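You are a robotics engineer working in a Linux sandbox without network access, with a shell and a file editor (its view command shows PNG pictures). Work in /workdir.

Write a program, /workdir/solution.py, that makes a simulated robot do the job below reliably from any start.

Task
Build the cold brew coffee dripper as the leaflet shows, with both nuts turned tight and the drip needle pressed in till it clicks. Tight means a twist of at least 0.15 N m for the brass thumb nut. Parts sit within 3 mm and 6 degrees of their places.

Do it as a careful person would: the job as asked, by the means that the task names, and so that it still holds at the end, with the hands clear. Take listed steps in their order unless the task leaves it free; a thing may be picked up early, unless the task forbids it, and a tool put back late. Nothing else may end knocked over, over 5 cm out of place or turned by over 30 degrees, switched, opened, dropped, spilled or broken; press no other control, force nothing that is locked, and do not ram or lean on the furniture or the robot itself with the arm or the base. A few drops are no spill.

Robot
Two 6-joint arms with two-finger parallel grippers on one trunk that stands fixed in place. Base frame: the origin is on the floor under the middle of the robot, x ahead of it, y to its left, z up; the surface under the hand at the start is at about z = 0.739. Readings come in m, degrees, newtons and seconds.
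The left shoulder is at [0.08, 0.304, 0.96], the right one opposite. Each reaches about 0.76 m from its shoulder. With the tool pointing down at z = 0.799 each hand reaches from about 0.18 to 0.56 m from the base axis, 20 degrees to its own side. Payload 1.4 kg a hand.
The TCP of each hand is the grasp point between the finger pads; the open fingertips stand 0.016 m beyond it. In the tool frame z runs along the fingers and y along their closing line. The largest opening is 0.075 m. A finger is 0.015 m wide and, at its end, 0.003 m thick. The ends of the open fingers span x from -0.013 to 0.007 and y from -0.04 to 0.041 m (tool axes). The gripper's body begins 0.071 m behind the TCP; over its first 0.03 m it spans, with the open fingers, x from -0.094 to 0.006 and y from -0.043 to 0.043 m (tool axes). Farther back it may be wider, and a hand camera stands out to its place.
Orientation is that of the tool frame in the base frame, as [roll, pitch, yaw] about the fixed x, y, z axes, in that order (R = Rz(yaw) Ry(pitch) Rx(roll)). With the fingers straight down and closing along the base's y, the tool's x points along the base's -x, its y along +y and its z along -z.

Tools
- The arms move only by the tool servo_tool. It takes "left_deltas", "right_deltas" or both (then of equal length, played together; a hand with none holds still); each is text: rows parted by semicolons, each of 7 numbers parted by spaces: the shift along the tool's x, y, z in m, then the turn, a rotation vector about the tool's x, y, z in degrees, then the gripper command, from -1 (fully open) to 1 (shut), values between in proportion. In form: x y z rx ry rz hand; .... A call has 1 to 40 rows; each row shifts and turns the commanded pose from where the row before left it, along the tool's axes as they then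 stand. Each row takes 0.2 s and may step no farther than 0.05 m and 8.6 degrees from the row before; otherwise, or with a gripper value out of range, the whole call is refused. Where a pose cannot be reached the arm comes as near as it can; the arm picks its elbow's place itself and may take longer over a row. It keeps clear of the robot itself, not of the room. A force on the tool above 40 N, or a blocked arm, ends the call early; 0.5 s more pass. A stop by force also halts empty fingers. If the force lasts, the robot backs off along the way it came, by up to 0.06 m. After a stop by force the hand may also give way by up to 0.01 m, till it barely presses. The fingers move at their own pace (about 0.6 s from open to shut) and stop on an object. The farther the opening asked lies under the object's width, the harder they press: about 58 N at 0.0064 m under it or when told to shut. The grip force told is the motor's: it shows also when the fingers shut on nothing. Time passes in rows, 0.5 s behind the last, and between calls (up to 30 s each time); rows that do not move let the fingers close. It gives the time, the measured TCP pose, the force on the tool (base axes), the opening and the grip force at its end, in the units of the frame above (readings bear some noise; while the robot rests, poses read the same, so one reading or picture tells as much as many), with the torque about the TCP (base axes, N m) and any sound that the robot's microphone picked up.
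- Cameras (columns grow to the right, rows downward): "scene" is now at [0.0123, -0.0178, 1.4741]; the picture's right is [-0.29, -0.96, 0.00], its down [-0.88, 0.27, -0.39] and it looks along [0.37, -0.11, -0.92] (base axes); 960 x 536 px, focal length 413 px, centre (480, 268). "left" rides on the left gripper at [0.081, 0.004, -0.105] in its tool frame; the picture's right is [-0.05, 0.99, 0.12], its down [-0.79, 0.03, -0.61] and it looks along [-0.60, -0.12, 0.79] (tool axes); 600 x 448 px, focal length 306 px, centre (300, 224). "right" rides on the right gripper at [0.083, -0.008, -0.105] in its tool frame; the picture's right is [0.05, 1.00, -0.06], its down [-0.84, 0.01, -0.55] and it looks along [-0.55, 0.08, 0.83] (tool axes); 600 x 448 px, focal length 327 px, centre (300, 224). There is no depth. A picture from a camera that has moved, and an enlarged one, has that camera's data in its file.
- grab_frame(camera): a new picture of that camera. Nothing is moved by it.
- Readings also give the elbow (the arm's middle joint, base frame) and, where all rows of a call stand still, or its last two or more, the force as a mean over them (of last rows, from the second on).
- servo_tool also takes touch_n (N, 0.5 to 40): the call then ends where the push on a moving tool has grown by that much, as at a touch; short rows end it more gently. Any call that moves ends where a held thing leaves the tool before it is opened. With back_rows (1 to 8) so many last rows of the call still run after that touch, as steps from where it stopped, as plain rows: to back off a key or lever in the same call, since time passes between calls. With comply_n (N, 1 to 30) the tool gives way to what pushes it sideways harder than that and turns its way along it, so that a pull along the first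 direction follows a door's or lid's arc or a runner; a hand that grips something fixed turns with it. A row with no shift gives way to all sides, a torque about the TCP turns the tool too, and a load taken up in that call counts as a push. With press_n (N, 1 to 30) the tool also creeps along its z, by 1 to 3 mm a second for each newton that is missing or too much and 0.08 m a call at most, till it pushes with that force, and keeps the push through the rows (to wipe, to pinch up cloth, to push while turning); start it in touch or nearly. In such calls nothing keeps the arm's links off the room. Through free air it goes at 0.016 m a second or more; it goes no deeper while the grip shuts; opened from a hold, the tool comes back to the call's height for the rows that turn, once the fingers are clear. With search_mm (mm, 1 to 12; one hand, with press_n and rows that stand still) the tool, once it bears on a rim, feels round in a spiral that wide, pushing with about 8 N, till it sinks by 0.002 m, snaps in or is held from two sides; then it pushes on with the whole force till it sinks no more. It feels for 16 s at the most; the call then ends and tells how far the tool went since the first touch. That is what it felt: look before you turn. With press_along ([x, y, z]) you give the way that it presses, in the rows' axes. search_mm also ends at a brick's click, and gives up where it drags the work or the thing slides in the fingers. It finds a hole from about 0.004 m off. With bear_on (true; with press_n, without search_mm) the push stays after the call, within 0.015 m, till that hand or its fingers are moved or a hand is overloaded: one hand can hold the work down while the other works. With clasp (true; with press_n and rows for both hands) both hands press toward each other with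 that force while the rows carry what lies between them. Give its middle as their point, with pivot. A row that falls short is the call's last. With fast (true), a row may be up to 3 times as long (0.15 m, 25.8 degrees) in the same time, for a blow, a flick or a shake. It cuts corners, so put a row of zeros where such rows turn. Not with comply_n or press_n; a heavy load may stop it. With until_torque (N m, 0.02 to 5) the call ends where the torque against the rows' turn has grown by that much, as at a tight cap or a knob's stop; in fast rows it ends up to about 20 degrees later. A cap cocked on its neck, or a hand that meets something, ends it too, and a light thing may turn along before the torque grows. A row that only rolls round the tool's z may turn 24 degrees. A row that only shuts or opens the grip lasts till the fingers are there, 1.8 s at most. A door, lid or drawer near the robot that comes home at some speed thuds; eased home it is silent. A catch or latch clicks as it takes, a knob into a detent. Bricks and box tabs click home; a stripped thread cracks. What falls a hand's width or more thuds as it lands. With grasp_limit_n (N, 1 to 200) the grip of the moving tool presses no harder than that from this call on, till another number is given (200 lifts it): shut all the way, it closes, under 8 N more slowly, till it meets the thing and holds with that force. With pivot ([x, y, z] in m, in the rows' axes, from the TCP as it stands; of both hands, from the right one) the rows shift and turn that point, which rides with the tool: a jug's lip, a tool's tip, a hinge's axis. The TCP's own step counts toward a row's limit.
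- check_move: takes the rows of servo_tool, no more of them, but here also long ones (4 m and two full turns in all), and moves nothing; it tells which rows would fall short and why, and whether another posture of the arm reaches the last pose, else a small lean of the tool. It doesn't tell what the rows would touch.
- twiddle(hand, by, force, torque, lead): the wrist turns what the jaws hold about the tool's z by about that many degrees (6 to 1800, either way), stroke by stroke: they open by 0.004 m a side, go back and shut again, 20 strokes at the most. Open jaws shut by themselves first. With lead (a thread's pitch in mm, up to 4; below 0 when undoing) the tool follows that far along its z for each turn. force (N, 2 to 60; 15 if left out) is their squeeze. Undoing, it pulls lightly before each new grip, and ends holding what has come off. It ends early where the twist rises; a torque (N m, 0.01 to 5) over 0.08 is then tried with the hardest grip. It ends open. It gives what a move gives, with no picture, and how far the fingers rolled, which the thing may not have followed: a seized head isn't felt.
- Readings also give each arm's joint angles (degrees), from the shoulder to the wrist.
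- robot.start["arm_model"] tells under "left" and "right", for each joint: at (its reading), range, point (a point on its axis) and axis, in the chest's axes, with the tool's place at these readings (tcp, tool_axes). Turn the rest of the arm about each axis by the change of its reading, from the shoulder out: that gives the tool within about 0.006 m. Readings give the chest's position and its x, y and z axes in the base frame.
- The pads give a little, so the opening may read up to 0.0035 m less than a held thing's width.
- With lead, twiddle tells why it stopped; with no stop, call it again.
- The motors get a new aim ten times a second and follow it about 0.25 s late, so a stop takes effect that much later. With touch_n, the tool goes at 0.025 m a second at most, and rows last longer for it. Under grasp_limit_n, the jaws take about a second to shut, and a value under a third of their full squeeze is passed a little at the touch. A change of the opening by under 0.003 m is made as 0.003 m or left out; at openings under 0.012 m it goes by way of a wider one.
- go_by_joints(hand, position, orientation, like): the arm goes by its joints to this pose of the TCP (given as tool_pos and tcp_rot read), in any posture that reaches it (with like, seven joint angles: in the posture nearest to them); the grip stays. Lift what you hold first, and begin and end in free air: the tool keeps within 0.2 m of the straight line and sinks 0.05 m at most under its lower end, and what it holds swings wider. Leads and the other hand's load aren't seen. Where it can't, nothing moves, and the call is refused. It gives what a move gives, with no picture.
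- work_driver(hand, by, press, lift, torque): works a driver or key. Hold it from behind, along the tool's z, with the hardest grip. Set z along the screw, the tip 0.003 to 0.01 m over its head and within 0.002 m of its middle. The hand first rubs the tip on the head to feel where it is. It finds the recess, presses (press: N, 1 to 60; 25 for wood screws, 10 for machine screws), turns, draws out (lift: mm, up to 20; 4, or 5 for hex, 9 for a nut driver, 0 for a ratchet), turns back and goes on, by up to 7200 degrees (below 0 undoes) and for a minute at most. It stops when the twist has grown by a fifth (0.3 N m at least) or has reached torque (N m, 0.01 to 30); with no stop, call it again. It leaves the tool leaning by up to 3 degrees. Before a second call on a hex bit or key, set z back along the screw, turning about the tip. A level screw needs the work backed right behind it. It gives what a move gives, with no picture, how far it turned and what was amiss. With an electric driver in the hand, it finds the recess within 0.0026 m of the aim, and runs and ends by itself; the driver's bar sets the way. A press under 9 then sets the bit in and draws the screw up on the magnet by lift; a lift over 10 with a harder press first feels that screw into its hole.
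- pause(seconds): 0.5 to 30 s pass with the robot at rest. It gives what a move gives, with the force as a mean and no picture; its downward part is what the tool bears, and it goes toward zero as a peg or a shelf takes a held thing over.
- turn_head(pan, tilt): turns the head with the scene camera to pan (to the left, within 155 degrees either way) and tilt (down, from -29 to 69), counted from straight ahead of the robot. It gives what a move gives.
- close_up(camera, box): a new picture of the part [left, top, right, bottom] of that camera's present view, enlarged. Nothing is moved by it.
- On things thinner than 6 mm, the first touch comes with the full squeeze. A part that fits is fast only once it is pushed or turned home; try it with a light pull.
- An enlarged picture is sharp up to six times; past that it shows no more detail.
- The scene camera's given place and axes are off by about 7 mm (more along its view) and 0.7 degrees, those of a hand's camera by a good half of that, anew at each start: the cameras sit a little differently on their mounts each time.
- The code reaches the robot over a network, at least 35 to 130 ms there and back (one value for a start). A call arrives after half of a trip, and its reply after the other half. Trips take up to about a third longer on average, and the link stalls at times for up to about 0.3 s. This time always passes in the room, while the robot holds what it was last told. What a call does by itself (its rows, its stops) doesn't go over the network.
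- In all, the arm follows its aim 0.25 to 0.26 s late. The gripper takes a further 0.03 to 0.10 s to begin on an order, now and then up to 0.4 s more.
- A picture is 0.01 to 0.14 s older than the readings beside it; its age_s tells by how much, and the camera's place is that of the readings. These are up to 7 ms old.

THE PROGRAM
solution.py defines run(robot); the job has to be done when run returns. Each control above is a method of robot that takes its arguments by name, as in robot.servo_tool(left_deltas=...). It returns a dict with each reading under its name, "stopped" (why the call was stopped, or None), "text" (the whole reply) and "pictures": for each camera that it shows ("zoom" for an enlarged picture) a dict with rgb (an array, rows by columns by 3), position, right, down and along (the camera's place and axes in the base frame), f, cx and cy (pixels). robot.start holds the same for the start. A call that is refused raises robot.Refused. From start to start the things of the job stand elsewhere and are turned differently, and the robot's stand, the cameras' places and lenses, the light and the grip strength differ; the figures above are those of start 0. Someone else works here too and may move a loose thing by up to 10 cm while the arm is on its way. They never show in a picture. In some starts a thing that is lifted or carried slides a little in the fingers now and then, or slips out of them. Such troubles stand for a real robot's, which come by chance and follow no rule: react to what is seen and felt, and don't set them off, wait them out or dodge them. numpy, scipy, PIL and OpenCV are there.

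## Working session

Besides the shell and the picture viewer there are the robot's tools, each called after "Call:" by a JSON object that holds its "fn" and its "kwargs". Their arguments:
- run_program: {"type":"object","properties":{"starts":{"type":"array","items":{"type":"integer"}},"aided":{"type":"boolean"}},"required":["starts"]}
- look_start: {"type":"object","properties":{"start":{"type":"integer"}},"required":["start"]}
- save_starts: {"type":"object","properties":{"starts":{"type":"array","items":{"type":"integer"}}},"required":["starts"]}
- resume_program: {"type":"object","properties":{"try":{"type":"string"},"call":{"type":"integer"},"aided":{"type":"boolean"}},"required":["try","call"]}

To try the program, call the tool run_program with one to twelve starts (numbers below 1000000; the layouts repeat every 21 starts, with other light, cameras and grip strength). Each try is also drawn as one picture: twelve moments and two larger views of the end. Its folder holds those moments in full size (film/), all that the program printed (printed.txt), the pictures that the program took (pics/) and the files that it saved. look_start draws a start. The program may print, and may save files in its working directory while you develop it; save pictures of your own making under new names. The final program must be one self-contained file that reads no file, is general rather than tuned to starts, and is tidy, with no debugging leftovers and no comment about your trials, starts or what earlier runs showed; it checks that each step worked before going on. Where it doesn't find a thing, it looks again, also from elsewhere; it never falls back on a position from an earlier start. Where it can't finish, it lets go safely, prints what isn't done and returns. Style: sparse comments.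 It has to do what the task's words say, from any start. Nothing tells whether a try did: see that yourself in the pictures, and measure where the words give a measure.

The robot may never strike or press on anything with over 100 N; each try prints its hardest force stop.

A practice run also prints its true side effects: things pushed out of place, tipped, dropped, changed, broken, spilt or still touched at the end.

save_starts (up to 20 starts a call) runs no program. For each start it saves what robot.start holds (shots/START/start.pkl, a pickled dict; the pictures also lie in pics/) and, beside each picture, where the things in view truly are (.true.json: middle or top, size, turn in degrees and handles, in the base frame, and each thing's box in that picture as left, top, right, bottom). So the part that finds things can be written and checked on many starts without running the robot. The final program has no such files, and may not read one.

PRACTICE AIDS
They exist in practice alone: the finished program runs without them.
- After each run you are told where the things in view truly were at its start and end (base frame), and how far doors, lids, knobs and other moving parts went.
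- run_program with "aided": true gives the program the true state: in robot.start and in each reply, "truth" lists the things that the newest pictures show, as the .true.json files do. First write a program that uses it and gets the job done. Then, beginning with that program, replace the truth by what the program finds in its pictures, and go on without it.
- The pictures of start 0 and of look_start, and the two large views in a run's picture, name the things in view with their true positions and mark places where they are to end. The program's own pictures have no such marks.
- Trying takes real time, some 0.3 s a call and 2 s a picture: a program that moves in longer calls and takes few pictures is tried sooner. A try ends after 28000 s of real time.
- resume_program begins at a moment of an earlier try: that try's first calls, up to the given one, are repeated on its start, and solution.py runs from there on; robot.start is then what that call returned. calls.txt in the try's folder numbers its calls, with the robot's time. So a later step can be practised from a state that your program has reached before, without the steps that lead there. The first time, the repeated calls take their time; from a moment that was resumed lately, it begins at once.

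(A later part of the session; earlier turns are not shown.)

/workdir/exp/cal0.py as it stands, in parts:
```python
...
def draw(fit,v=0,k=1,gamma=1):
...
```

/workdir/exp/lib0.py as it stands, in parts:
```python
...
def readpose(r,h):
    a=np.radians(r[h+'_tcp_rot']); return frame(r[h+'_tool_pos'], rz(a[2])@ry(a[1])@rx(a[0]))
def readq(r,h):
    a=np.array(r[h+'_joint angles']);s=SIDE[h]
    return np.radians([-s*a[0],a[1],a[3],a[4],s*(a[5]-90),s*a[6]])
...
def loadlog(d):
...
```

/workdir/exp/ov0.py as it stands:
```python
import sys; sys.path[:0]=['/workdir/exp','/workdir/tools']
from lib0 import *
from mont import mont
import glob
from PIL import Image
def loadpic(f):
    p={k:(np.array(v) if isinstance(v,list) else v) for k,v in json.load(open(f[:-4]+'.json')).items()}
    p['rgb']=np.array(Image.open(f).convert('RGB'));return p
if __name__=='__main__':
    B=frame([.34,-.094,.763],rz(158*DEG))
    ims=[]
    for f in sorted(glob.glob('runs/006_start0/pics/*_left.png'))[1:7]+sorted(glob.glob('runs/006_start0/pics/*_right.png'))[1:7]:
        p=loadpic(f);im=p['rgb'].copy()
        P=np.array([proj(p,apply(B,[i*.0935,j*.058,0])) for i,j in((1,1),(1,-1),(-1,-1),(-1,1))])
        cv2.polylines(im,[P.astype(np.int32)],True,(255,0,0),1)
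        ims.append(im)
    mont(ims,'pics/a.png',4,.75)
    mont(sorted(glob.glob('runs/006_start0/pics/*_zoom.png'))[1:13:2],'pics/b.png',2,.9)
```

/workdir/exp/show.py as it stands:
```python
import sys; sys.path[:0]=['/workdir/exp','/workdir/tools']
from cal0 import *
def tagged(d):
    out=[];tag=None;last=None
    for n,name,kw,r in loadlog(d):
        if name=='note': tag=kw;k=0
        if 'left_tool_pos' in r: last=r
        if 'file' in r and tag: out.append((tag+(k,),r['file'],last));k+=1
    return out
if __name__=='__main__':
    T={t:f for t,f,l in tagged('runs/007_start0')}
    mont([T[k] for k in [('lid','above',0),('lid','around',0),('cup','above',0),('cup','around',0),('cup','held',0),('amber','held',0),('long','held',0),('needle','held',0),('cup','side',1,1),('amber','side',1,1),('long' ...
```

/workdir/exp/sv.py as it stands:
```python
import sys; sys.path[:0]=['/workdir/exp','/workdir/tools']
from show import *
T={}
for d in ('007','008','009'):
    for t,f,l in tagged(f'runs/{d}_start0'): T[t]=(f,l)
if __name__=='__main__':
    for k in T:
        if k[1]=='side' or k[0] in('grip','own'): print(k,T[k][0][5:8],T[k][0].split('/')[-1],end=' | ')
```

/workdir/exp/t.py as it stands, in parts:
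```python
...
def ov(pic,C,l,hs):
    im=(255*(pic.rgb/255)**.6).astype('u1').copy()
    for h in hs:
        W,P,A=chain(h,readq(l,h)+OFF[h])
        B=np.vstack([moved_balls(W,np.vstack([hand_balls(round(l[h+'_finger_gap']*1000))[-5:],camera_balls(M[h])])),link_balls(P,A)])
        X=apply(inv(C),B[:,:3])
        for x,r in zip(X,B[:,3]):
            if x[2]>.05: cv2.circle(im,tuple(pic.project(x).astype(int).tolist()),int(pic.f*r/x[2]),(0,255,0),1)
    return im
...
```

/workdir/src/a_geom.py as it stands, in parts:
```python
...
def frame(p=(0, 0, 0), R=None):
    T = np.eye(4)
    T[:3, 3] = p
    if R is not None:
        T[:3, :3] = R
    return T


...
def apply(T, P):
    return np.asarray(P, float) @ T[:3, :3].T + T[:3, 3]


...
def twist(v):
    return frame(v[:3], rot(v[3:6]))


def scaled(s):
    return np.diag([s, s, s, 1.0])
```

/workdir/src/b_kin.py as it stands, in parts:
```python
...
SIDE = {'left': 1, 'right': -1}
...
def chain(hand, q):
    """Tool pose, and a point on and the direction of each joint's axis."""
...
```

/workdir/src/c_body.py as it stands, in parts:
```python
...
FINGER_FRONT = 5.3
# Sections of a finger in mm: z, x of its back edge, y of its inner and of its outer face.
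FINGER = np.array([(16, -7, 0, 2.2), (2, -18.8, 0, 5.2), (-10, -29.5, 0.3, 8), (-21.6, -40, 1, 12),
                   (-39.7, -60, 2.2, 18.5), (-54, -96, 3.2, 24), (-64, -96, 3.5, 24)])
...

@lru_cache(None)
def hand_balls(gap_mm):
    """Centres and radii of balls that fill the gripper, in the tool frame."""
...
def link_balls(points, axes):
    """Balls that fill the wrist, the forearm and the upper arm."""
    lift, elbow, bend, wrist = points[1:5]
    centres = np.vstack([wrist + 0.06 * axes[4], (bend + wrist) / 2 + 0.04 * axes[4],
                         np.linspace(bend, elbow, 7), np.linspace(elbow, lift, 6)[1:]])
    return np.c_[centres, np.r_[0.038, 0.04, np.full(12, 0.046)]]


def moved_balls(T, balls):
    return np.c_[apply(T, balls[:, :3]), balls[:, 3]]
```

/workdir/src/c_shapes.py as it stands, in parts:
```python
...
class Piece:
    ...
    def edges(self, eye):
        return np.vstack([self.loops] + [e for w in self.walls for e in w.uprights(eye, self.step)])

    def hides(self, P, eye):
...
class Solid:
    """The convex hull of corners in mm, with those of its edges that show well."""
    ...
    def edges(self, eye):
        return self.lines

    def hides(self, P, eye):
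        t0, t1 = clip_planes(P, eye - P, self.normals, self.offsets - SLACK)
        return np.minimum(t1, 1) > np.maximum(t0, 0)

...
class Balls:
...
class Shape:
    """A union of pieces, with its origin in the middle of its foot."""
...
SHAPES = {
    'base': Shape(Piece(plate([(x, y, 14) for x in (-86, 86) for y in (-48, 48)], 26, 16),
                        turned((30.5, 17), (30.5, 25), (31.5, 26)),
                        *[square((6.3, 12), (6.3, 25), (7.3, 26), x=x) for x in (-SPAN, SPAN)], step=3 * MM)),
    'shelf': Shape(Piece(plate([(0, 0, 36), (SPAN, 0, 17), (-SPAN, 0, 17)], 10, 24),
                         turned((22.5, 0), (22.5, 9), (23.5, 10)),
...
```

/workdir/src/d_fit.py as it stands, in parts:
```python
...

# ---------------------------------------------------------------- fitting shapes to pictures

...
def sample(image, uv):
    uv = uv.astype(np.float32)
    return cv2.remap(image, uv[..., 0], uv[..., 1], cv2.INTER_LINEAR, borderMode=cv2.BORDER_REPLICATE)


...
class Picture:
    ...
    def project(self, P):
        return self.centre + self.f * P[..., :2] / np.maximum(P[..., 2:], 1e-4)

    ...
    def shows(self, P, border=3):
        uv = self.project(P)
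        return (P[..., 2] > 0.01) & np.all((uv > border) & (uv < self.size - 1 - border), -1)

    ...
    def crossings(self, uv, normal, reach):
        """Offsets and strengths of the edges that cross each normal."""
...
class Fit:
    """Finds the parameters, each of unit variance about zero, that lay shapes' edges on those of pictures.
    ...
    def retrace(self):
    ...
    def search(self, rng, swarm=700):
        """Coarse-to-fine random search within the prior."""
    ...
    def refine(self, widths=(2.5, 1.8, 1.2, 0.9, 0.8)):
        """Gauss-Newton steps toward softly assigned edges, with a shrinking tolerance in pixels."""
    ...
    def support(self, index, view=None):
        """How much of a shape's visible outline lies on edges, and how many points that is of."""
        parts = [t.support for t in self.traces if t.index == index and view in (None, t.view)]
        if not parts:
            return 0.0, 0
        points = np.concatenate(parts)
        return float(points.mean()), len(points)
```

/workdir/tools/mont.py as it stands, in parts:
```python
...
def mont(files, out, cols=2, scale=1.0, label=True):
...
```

View /workdir/pics/a.png

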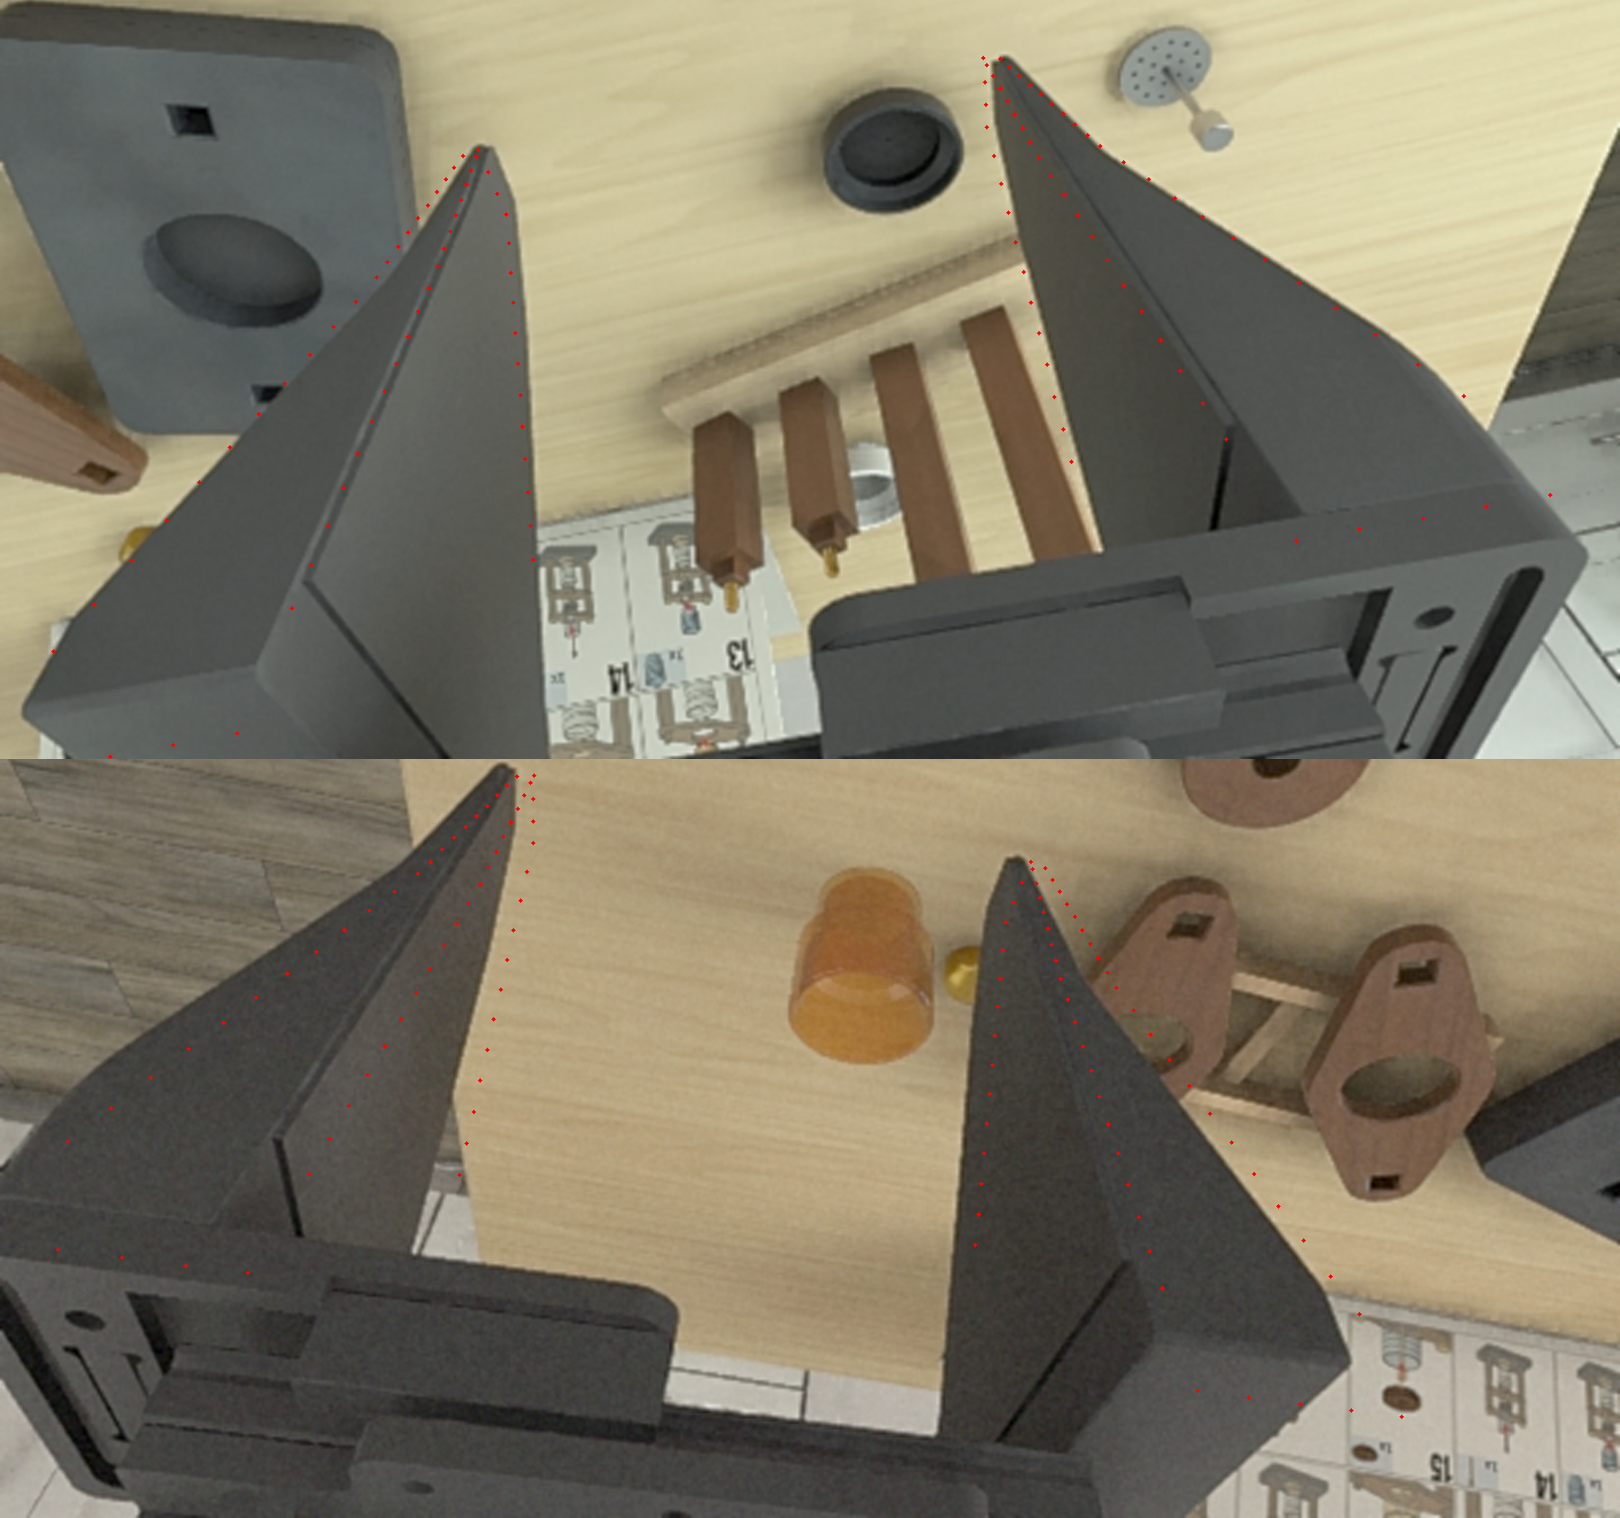

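```bash
cd /workdir && cat > exp/fing.py <<'E'
from sv import *
D=[]
for st in range(40):
    s=pickle.load(open(f'shots/{st}/start.pkl','rb'))
    for h in SIDE:
        D.append((s['pictures'][h],inv(readpose(s,h))@Picture(s['pictures'][h]).told,s[h+'_finger_gap'],h))
Vx=np.array([(5.3,2.3,15),(5.3,7,-10),(5.3,14.2,-30),(5.3,21.5,-48), (-8,0,15),(-14,0,9),(-45,1.3,-25), (5.3,.6,16),(5.3,1.8,16), (5.3,-42,-63),(5.3,-15,-63), (4,2.8,-51.5),(-12,2.8,-51.5)],float)
SEG=[(0,1,14,0),(1,2,8,0),(2,3,8,0),(4,5,4,0),(5,6,16,0),(7,8,3,0),(9,10,10,1),(11,12,6,0)]
def shape(V,g,h):
    L=[]
    for side in(-1,1):
        W=V.copy();W[:,1]=side*(W[:,1]+g*500)
        L+=[(W[a],W[b],n) for a,b,n,o in SEG if not o or side==SIDE[h]]
    return Shape(Solid([(0,0,-300),(1,0,-300),(0,1,-300),(0,0,-301)],L))
sig=np.r_[[.0025]*3,[.25*DEG]*3];rng=np.random.default_rng(0);X=[None]*len(D);V0=Vx.copy()
for it in range(5):
    n=Vx.size;H=np.eye(n)/1.;g_=-(Vx-V0).ravel()/1.;su=[];sd=[];ims=[]
    for i,(pd,M,g,h) in enumerate(D):
        p=Picture(pd);sh=shape(Vx,g,h)
        f=Fit([(p,[sh],[0])],lambda x:[[inv(M@twist(x*sig))]],6)
        if it in(0,2): f.search(rng)
        else: f.x=X[i];f.retrace()
        f.refine((3,2,1.5,1));X[i]=f.x;su.append(f.support(0)[0]);sd.append(np.sqrt(np.diag(np.linalg.inv(f.information)))*sig)
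        if it==4 and i<4: ims.append(draw(f,0,1.5,.7)[250:])
        t=f.traces[0];A=f.model(f.x)[0][0];E0=sh.edges(0)
        keep=p.shows(apply(A,E0[:,:3]))
        if keep.sum()!=len(t.uv): continue
        J=[]
        for k in range(n):
            W=Vx.ravel().copy();W[k]+=.1;W=W.reshape(-1,3);L=[]
            for side in(-1,1):
                U=W.copy();U[:,1]=side*(U[:,1]+g*500)
                L+=[U[a]+(np.arange(m)[:,None]+.5)/m*(U[b]-U[a]) for a,b,m,o in SEG if not o or side==SIDE[h]]
            J.append(np.sum((p.project(apply(A,np.vstack(L)[keep]*MM))-t.uv)*t.normal,1)*10)
        J=np.array(J).T
        off,stn=p.crossings(t.uv,t.normal,8);near=stn*np.exp(-.5*(off/(3,2,1.5,1.2,1)[it])**2);k=near.argmax(1);aim=off[np.arange(len(k)),k];w=near.max(1)*2
        C=t.across;Hc=np.linalg.inv(np.eye(6)+C.T@(w[:,None]*C));B=J.T@(w[:,None]*C)
        H+=J.T@(w[:,None]*J)-B@Hc@B.T;g_+=J.T@(w*aim)-B@Hc@(C.T@(w*aim)-f.x)
    Vx=Vx+np.linalg.solve(H,g_).reshape(-1,3)
    Y=np.array(X)*sig*np.r_[[1000]*3,[1/DEG]*3]
    print(it,np.percentile(su,[0,10,50]),Y.mean(0),Y.std(0),np.mean(sd,0)[:3]*1000)
print(Vx.round(1).tolist());mont(ims,'pics/a.png',2)
E
time python exp/fing.py
```

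```text
0 [0.53 0.73 0.78] [-0.73  1.27  3.45  0.42 -0.03 -0.01] [2.37 2.12 5.26 0.12 0.11 0.12] [0.49 0.38 0.2 ]
1 [0.56 0.86 0.9 ] [-0.74 -0.11  1.18  0.02 -0.04 -0.02] [2.5  2.18 5.42 0.11 0.11 0.16] [0.47 0.37 0.19]
2 [0.85 0.87 0.91] [-0.72 -0.    0.96  0.05 -0.03 -0.02] [2.44 2.17 5.65 0.11 0.1  0.16] [0.48 0.37 0.19]
3 [0.86 0.89 0.93] [-0.71  0.09  1.07  0.07 -0.03 -0.02] [2.43 2.13 5.62 0.13 0.11 0.16] [0.48 0.35 0.18]
4 [0.88 0.91 0.93] [-0.71  0.02  0.78  0.04 -0.03 -0.02] [2.43 2.14 5.62 0.13 0.11 0.16] [0.48 0.35 0.18]
[[5.3, 3.4, 15.2], [5.4, 7.9, -10.2], [5.8, 15.6, -29.4], [6.1, 22.8, -47.5], [-7.7, 0.4, 14.8], [-16.7, 0.3, 4.8], [-44.4, 2.2, -25.5], [5.5, 0.6, 16.3], [5.6, 1.8, 16.4], [8.2, -41.7, -64.9], [6.1, -15.0, -62.6], [4.0, 3.8, -52.8], [-12.0, 3.8, -52.8]]
real	0m7.986s
user	0m7.977s
sys	0m0.187s
```

View /workdir/pics/a.png

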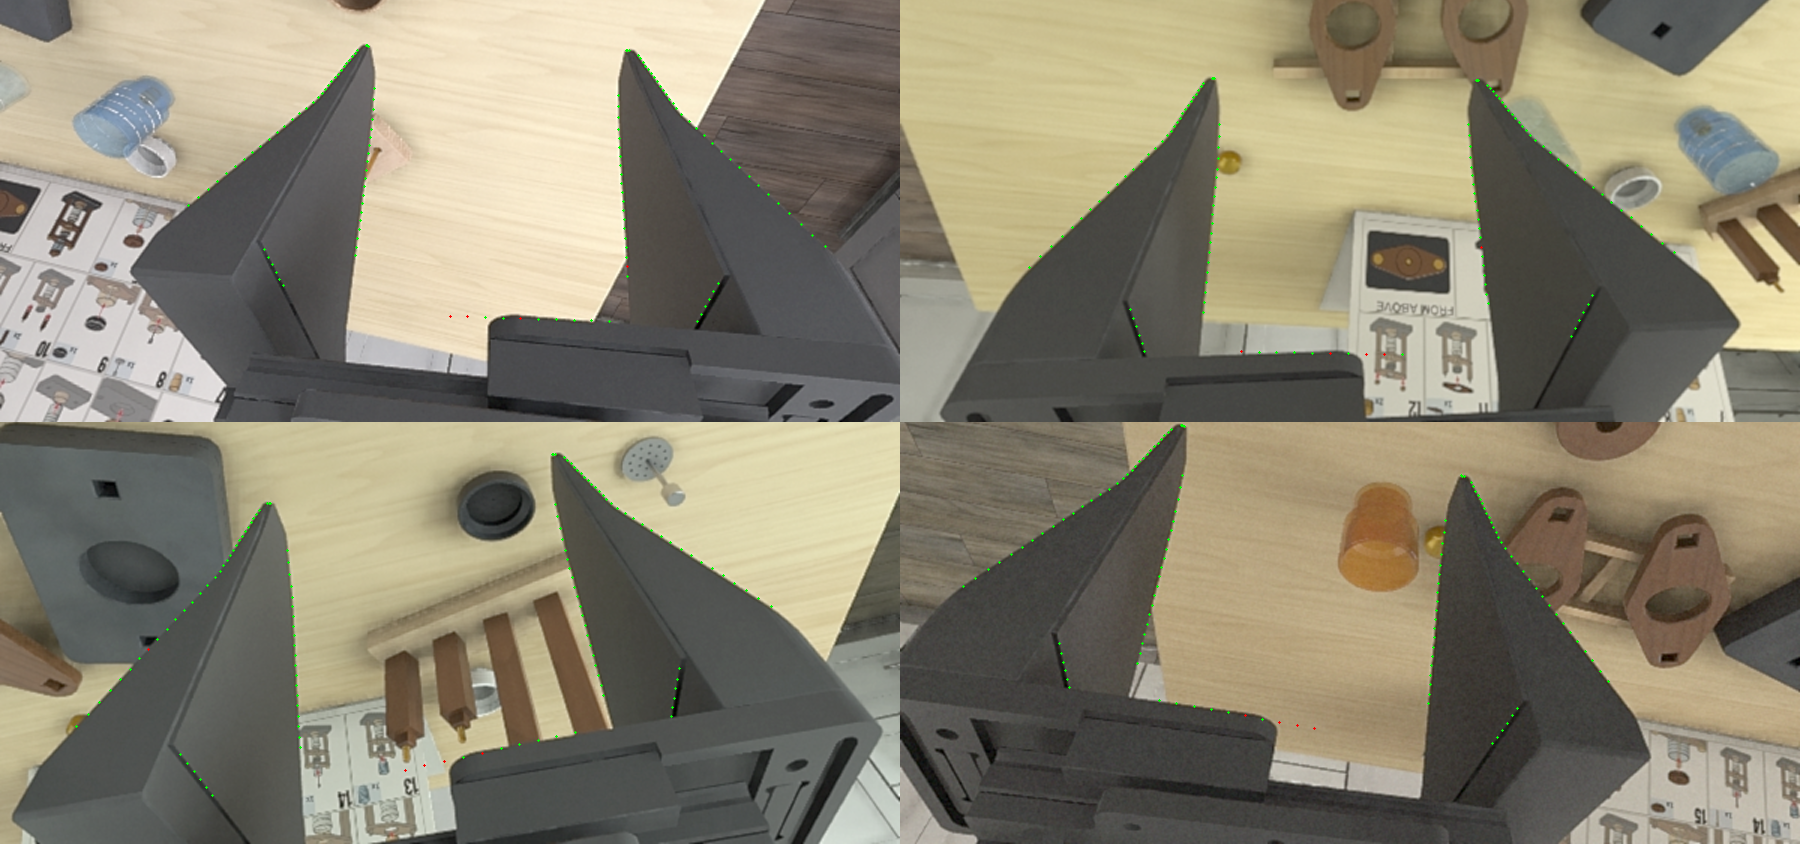

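```bash
cd /workdir && python - <<'E'
s=open('src/c_body.py').read()
a=s.index('FINGER = np');b=s.index('@lru_cache')
s=s[:a]+'''FINGER = np.array([(16, -7, 0, 3.2), (2, -19.3, 0, 5.8), (-10, -30.2, 0.3, 8), (-21.6, -40.8, 1, 12.5),
                   (-39.7, -60, 2.2, 19.7), (-54, -96, 3.2, 24.5), (-64, -96, 3.5, 24.5)])
FINGER_LINES = [((5.3, 3.4, 15.2), (5.4, 7.9, -10.2), 14), ((5.4, 7.9, -10.2), (6.1, 22.8, -47.5), 16),
                ((-7.7, 0.4, 14.8), (-16.7, 0.3, 4.8), 4), ((-16.7, 0.3, 4.8), (-44.4, 2.2, -25.5), 16),
                ((5.5, 0.6, 16.3), (5.6, 1.8, 16.4), 3), ((4, 3.8, -52.8), (-12, 3.8, -52.8), 6)]
CROSSBAR = ((7.3, -30, -63.9), (6.1, -15, -62.6), 8)


def finger_shape(side):
    def section(z, back, inner, outer):
        return [(x, side * y, z) for x in (FINGER_FRONT + 0.7, back - 0.7) for y in (inner - 0.3, outer + 0.7)]
    return Shape(*[Solid(section(*FINGER[a]) + section(*FINGER[b])) for a, b in ((0, 2), (2, 4), (4, 5), (5, 6))])


def finger_outline(hand, gap):
    """The edges of both fingers that the hand's own camera sees."""
    lines = []
    for side in (-1, 1):
        for a, b, count in FINGER_LINES + [CROSSBAR] * (side == SIDE[hand]):
            lines.append((*[(x, side * (y + gap / 2 / MM), z) for x, y, z in (a, b)], count))
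    return Shape(Solid(CARRIAGE.corners / MM - (0, 0, 10), lines))


FINGERS = {side: finger_shape(side) for side in (-1, 1)}
CARRIAGE = Shape(Solid([(x, y, z) for x in (-94, 6) for y in (-62, 62) for z in (-92, -63)]))


'''+s[b:]
open('src/c_body.py','w').write(s)
E
cat > exp/col.py <<'E'
import sys; sys.path[:0]=['/workdir/exp','/workdir/tools']
from cal0 import *
L=pickle.load(open('tools/layouts.pkl','rb'))
K={'dripper base':'base','long post':'long','short post':'short','dripper shelf':'shelf','cork cup':'cup','coffee beaker':'beaker','beaker funnel':'funnel','amber grounds glass':'amber','steel filter':'filter','shower dish':'dish','blue water flask':'flask','flask lid':'lid','brass thumb nut':'nut','drip needle':'needle'}
def feat(c):
    l=np.log(c+8.);return np.stack([l.mean(-1),l[...,0]-l[...,1],l[...,2]-l[...,1]],-1)
if __name__=='__main__':
  R={}
  for st in range(40):
    S=pickle.load(open(f'shots/{st}/start.pkl','rb'));p=Picture(S['pictures']['scene']);C=inv(p.told)
    arms=Balls(np.vstack([np.vstack([moved_balls(W,hand_balls(75)),link_balls(P,A)]) for W,P,A in (chain(h,readq(S,h)) for h in SIDE)])+[0,0,0,.02])
    T=L[st%21];b=[t for t in T if 'base' in t['name']][0];s=b['size'][0]/.2
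    Ws=[frame([*t['centre'][:2],t['foot_top_z'][0]],rz(t['yaw']*DEG))@scaled(s) for t in T];sh=[SHAPES[K[t['name']]] for t in T]
    sig=np.r_[.004,.004,.01,[.4*DEG]*3]
    f=Fit([(p,sh,[i for i,t in enumerate(T) if K[t['name']] in('base','shelf','lid','long','dish')])],lambda x:[[inv(p.told@twist(x*sig))@W for W in Ws]],6).search(np.random.default_rng(0)).refine()
    G=np.array([(x,y,.74) for x in np.arange(.2,.7,.02) for y in np.arange(-.4,.4,.02)]);G=G[p.shows(apply(C,G))&~arms.hides(G,p.told[:3,3])]
    tab=np.median(feat(sample(p.rgb,p.project(apply(C,G))[None])[0]),0);R.setdefault('table',[]).append(np.r_[tab,0,0,0,0,0,0])
    for t,A,W,shp in zip(T,f.model(f.x)[0],Ws,sh):
        P=shp.middle+(shp.skin-shp.middle)*.85
        if arms.hides(apply(W,P),p.told[:3,3]).any() or not p.shows(apply(A,P)).all(): continue
        F=feat(sample(p.rgb,p.project(apply(A,P))[None])[0]);c=np.median(F,0);R.setdefault(K[t['name']],[]).append(np.r_[c,c-tab,1.48*np.median(abs(F-c),0)])
  for k,v in R.items():
    v=np.array(v);print('%7s %d abs'%(k,len(v)),v[:,:3].mean(0),v[:,:3].std(0),'rel',v[:,3:6].mean(0),v[:,3:6].std(0),'in',v[:,6:].mean(0))
E
python exp/col.py
```

```text
  table 40 abs [ 4.96  0.14 -0.26] [0.1  0.08 0.1 ] rel [0. 0. 0.] [0. 0. 0.] in [0. 0. 0.]
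   base 34 abs [ 4.19 -0.01  0.02] [0.09 0.06 0.04] rel [-0.77 -0.15  0.27] [0.08 0.04 0.08] in [0.08 0.02 0.02]
   long 62 abs [ 4.09  0.33 -0.42] [0.12 0.06 0.08] rel [-0.87  0.18 -0.17] [0.11 0.05 0.08] in [0.27 0.03 0.06]
  short 74 abs [ 4.08  0.33 -0.43] [0.11 0.07 0.08] rel [-0.87  0.19 -0.17] [0.12 0.05 0.09] in [0.18 0.03 0.06]
  shelf 31 abs [ 4.32  0.27 -0.29] [0.09 0.05 0.05] rel [-0.66  0.16  0.  ] [0.08 0.03 0.07] in [0.05 0.02 0.03]
    cup 31 abs [ 4.11  0.27 -0.41] [0.2  0.06 0.07] rel [-0.84  0.12 -0.15] [0.22 0.05 0.1 ] in [0.51 0.04 0.08]
 beaker 36 abs [ 4.96  0.01 -0.2 ] [0.1  0.06 0.05] rel [ 0.02 -0.11  0.06] [0.07 0.03 0.06] in [0.06 0.03 0.02]
 funnel 37 abs [ 4.79  0.03 -0.06] [0.17 0.06 0.05] rel [-0.17 -0.11  0.19] [0.16 0.04 0.08] in [0.37 0.02 0.02]
  amber 36 abs [ 4.52  0.4  -0.61] [0.13 0.11 0.22] rel [-0.44  0.27 -0.35] [0.1  0.05 0.13] in [0.17 0.06 0.14]
 filter 30 abs [ 4.78  0.04 -0.08] [0.12 0.06 0.05] rel [-0.18 -0.09  0.19] [0.13 0.04 0.07] in [0.09 0.03 0.05]
  flask 28 abs [ 4.74 -0.12  0.03] [0.07 0.06 0.06] rel [-0.23 -0.24  0.3 ] [0.07 0.06 0.1 ] in [0.16 0.05 0.07]
    lid 29 abs [ 4.38  0.29 -0.3 ] [0.12 0.06 0.06] rel [-0.56  0.17 -0.03] [0.13 0.05 0.08] in [0.06 0.02 0.03]
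    nut 32 abs [ 4.44  0.26 -0.78] [0.1  0.06 0.13] rel [-0.54  0.13 -0.51] [0.09 0.04 0.09] in [0.17 0.03 0.13]
   dish 23 abs [ 3.59  0.06 -0.06] [0.11 0.09 0.09] rel [-1.39 -0.1   0.19] [0.13 0.07 0.13] in [0.32 0.06 0.07]
 needle 2 abs [ 4.48  0.37 -0.76] [0.09 0.07 0.02] rel [-0.37  0.16 -0.59] [0.01 0.01 0.01] in [0.32 0.06 0.17]
```

```bash
cd /workdir && cat > exp/t.py <<'E'
from sv import *
from scipy.optimize import least_squares
for st,c,x0 in ((106,[(760,974),(1056,965),(1058,754),(747,759)],624),(105,[(1502,963),(1791,991),(1818,778),(1508,760)],1248)):
    p=Picture(loadpic(f'runs/010_start{st}/pics/016_zoom.png'));uv=(np.array(c)-[x0,696])/.65
    def F(v):
        x,y,a,t,w,h=v;T=frame([x,y,.741],rz(a)@ry(t))
        return (p.project(apply(inv(p.told)@T,[(0,w/2,0),(0,-w/2,0),(0,-w/2,h),(0,w/2,h)]))-uv).ravel()
    r=least_squares(F,[.7,0,0,.2,.37,.28]);print(r.x*[1000,1000,1/DEG,1/DEG,1000,1000],r.fun)
print([json.load(open(f))[k] for f in sorted(glob.glob('runs/010_start106/pics/0*.json'))[3:7] for k in('f','cx','cy')])
print([kw for n,name,kw,r in loadlog('runs/010_start106') if name=='close_up'][:3])
E
python exp/t.py
```

```text
[713.3   38.79   2.12  30.88 428.18 305.07] [ 0.02 -0.59  0.06  0.6  -0.06 -0.77 -0.02  0.76]
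[ 685.53 -126.26   -6.58   28.85  437.71  313.78] [-1.75  1.58 -0.77 -1.7   0.81  0.77  1.55 -0.63]
[428.1, 480.0, 268.0, 1284.2, 1380.0, 94.0, 1284.2, 480.0, 94.0, 1284.2, -420.0, 94.0]
[{'camera': 'scene', 'box': [20.0, 236.68902359658495, 340.0, 415.3490235965849]}, {'camera': 'scene', 'box': [320.0, 236.68902359658495, 640.0, 415.3490235965849]}, {'camera': 'scene', 'box': [620.0, 236.68902359658495, 940.0, 415.3490235965849]}]
```

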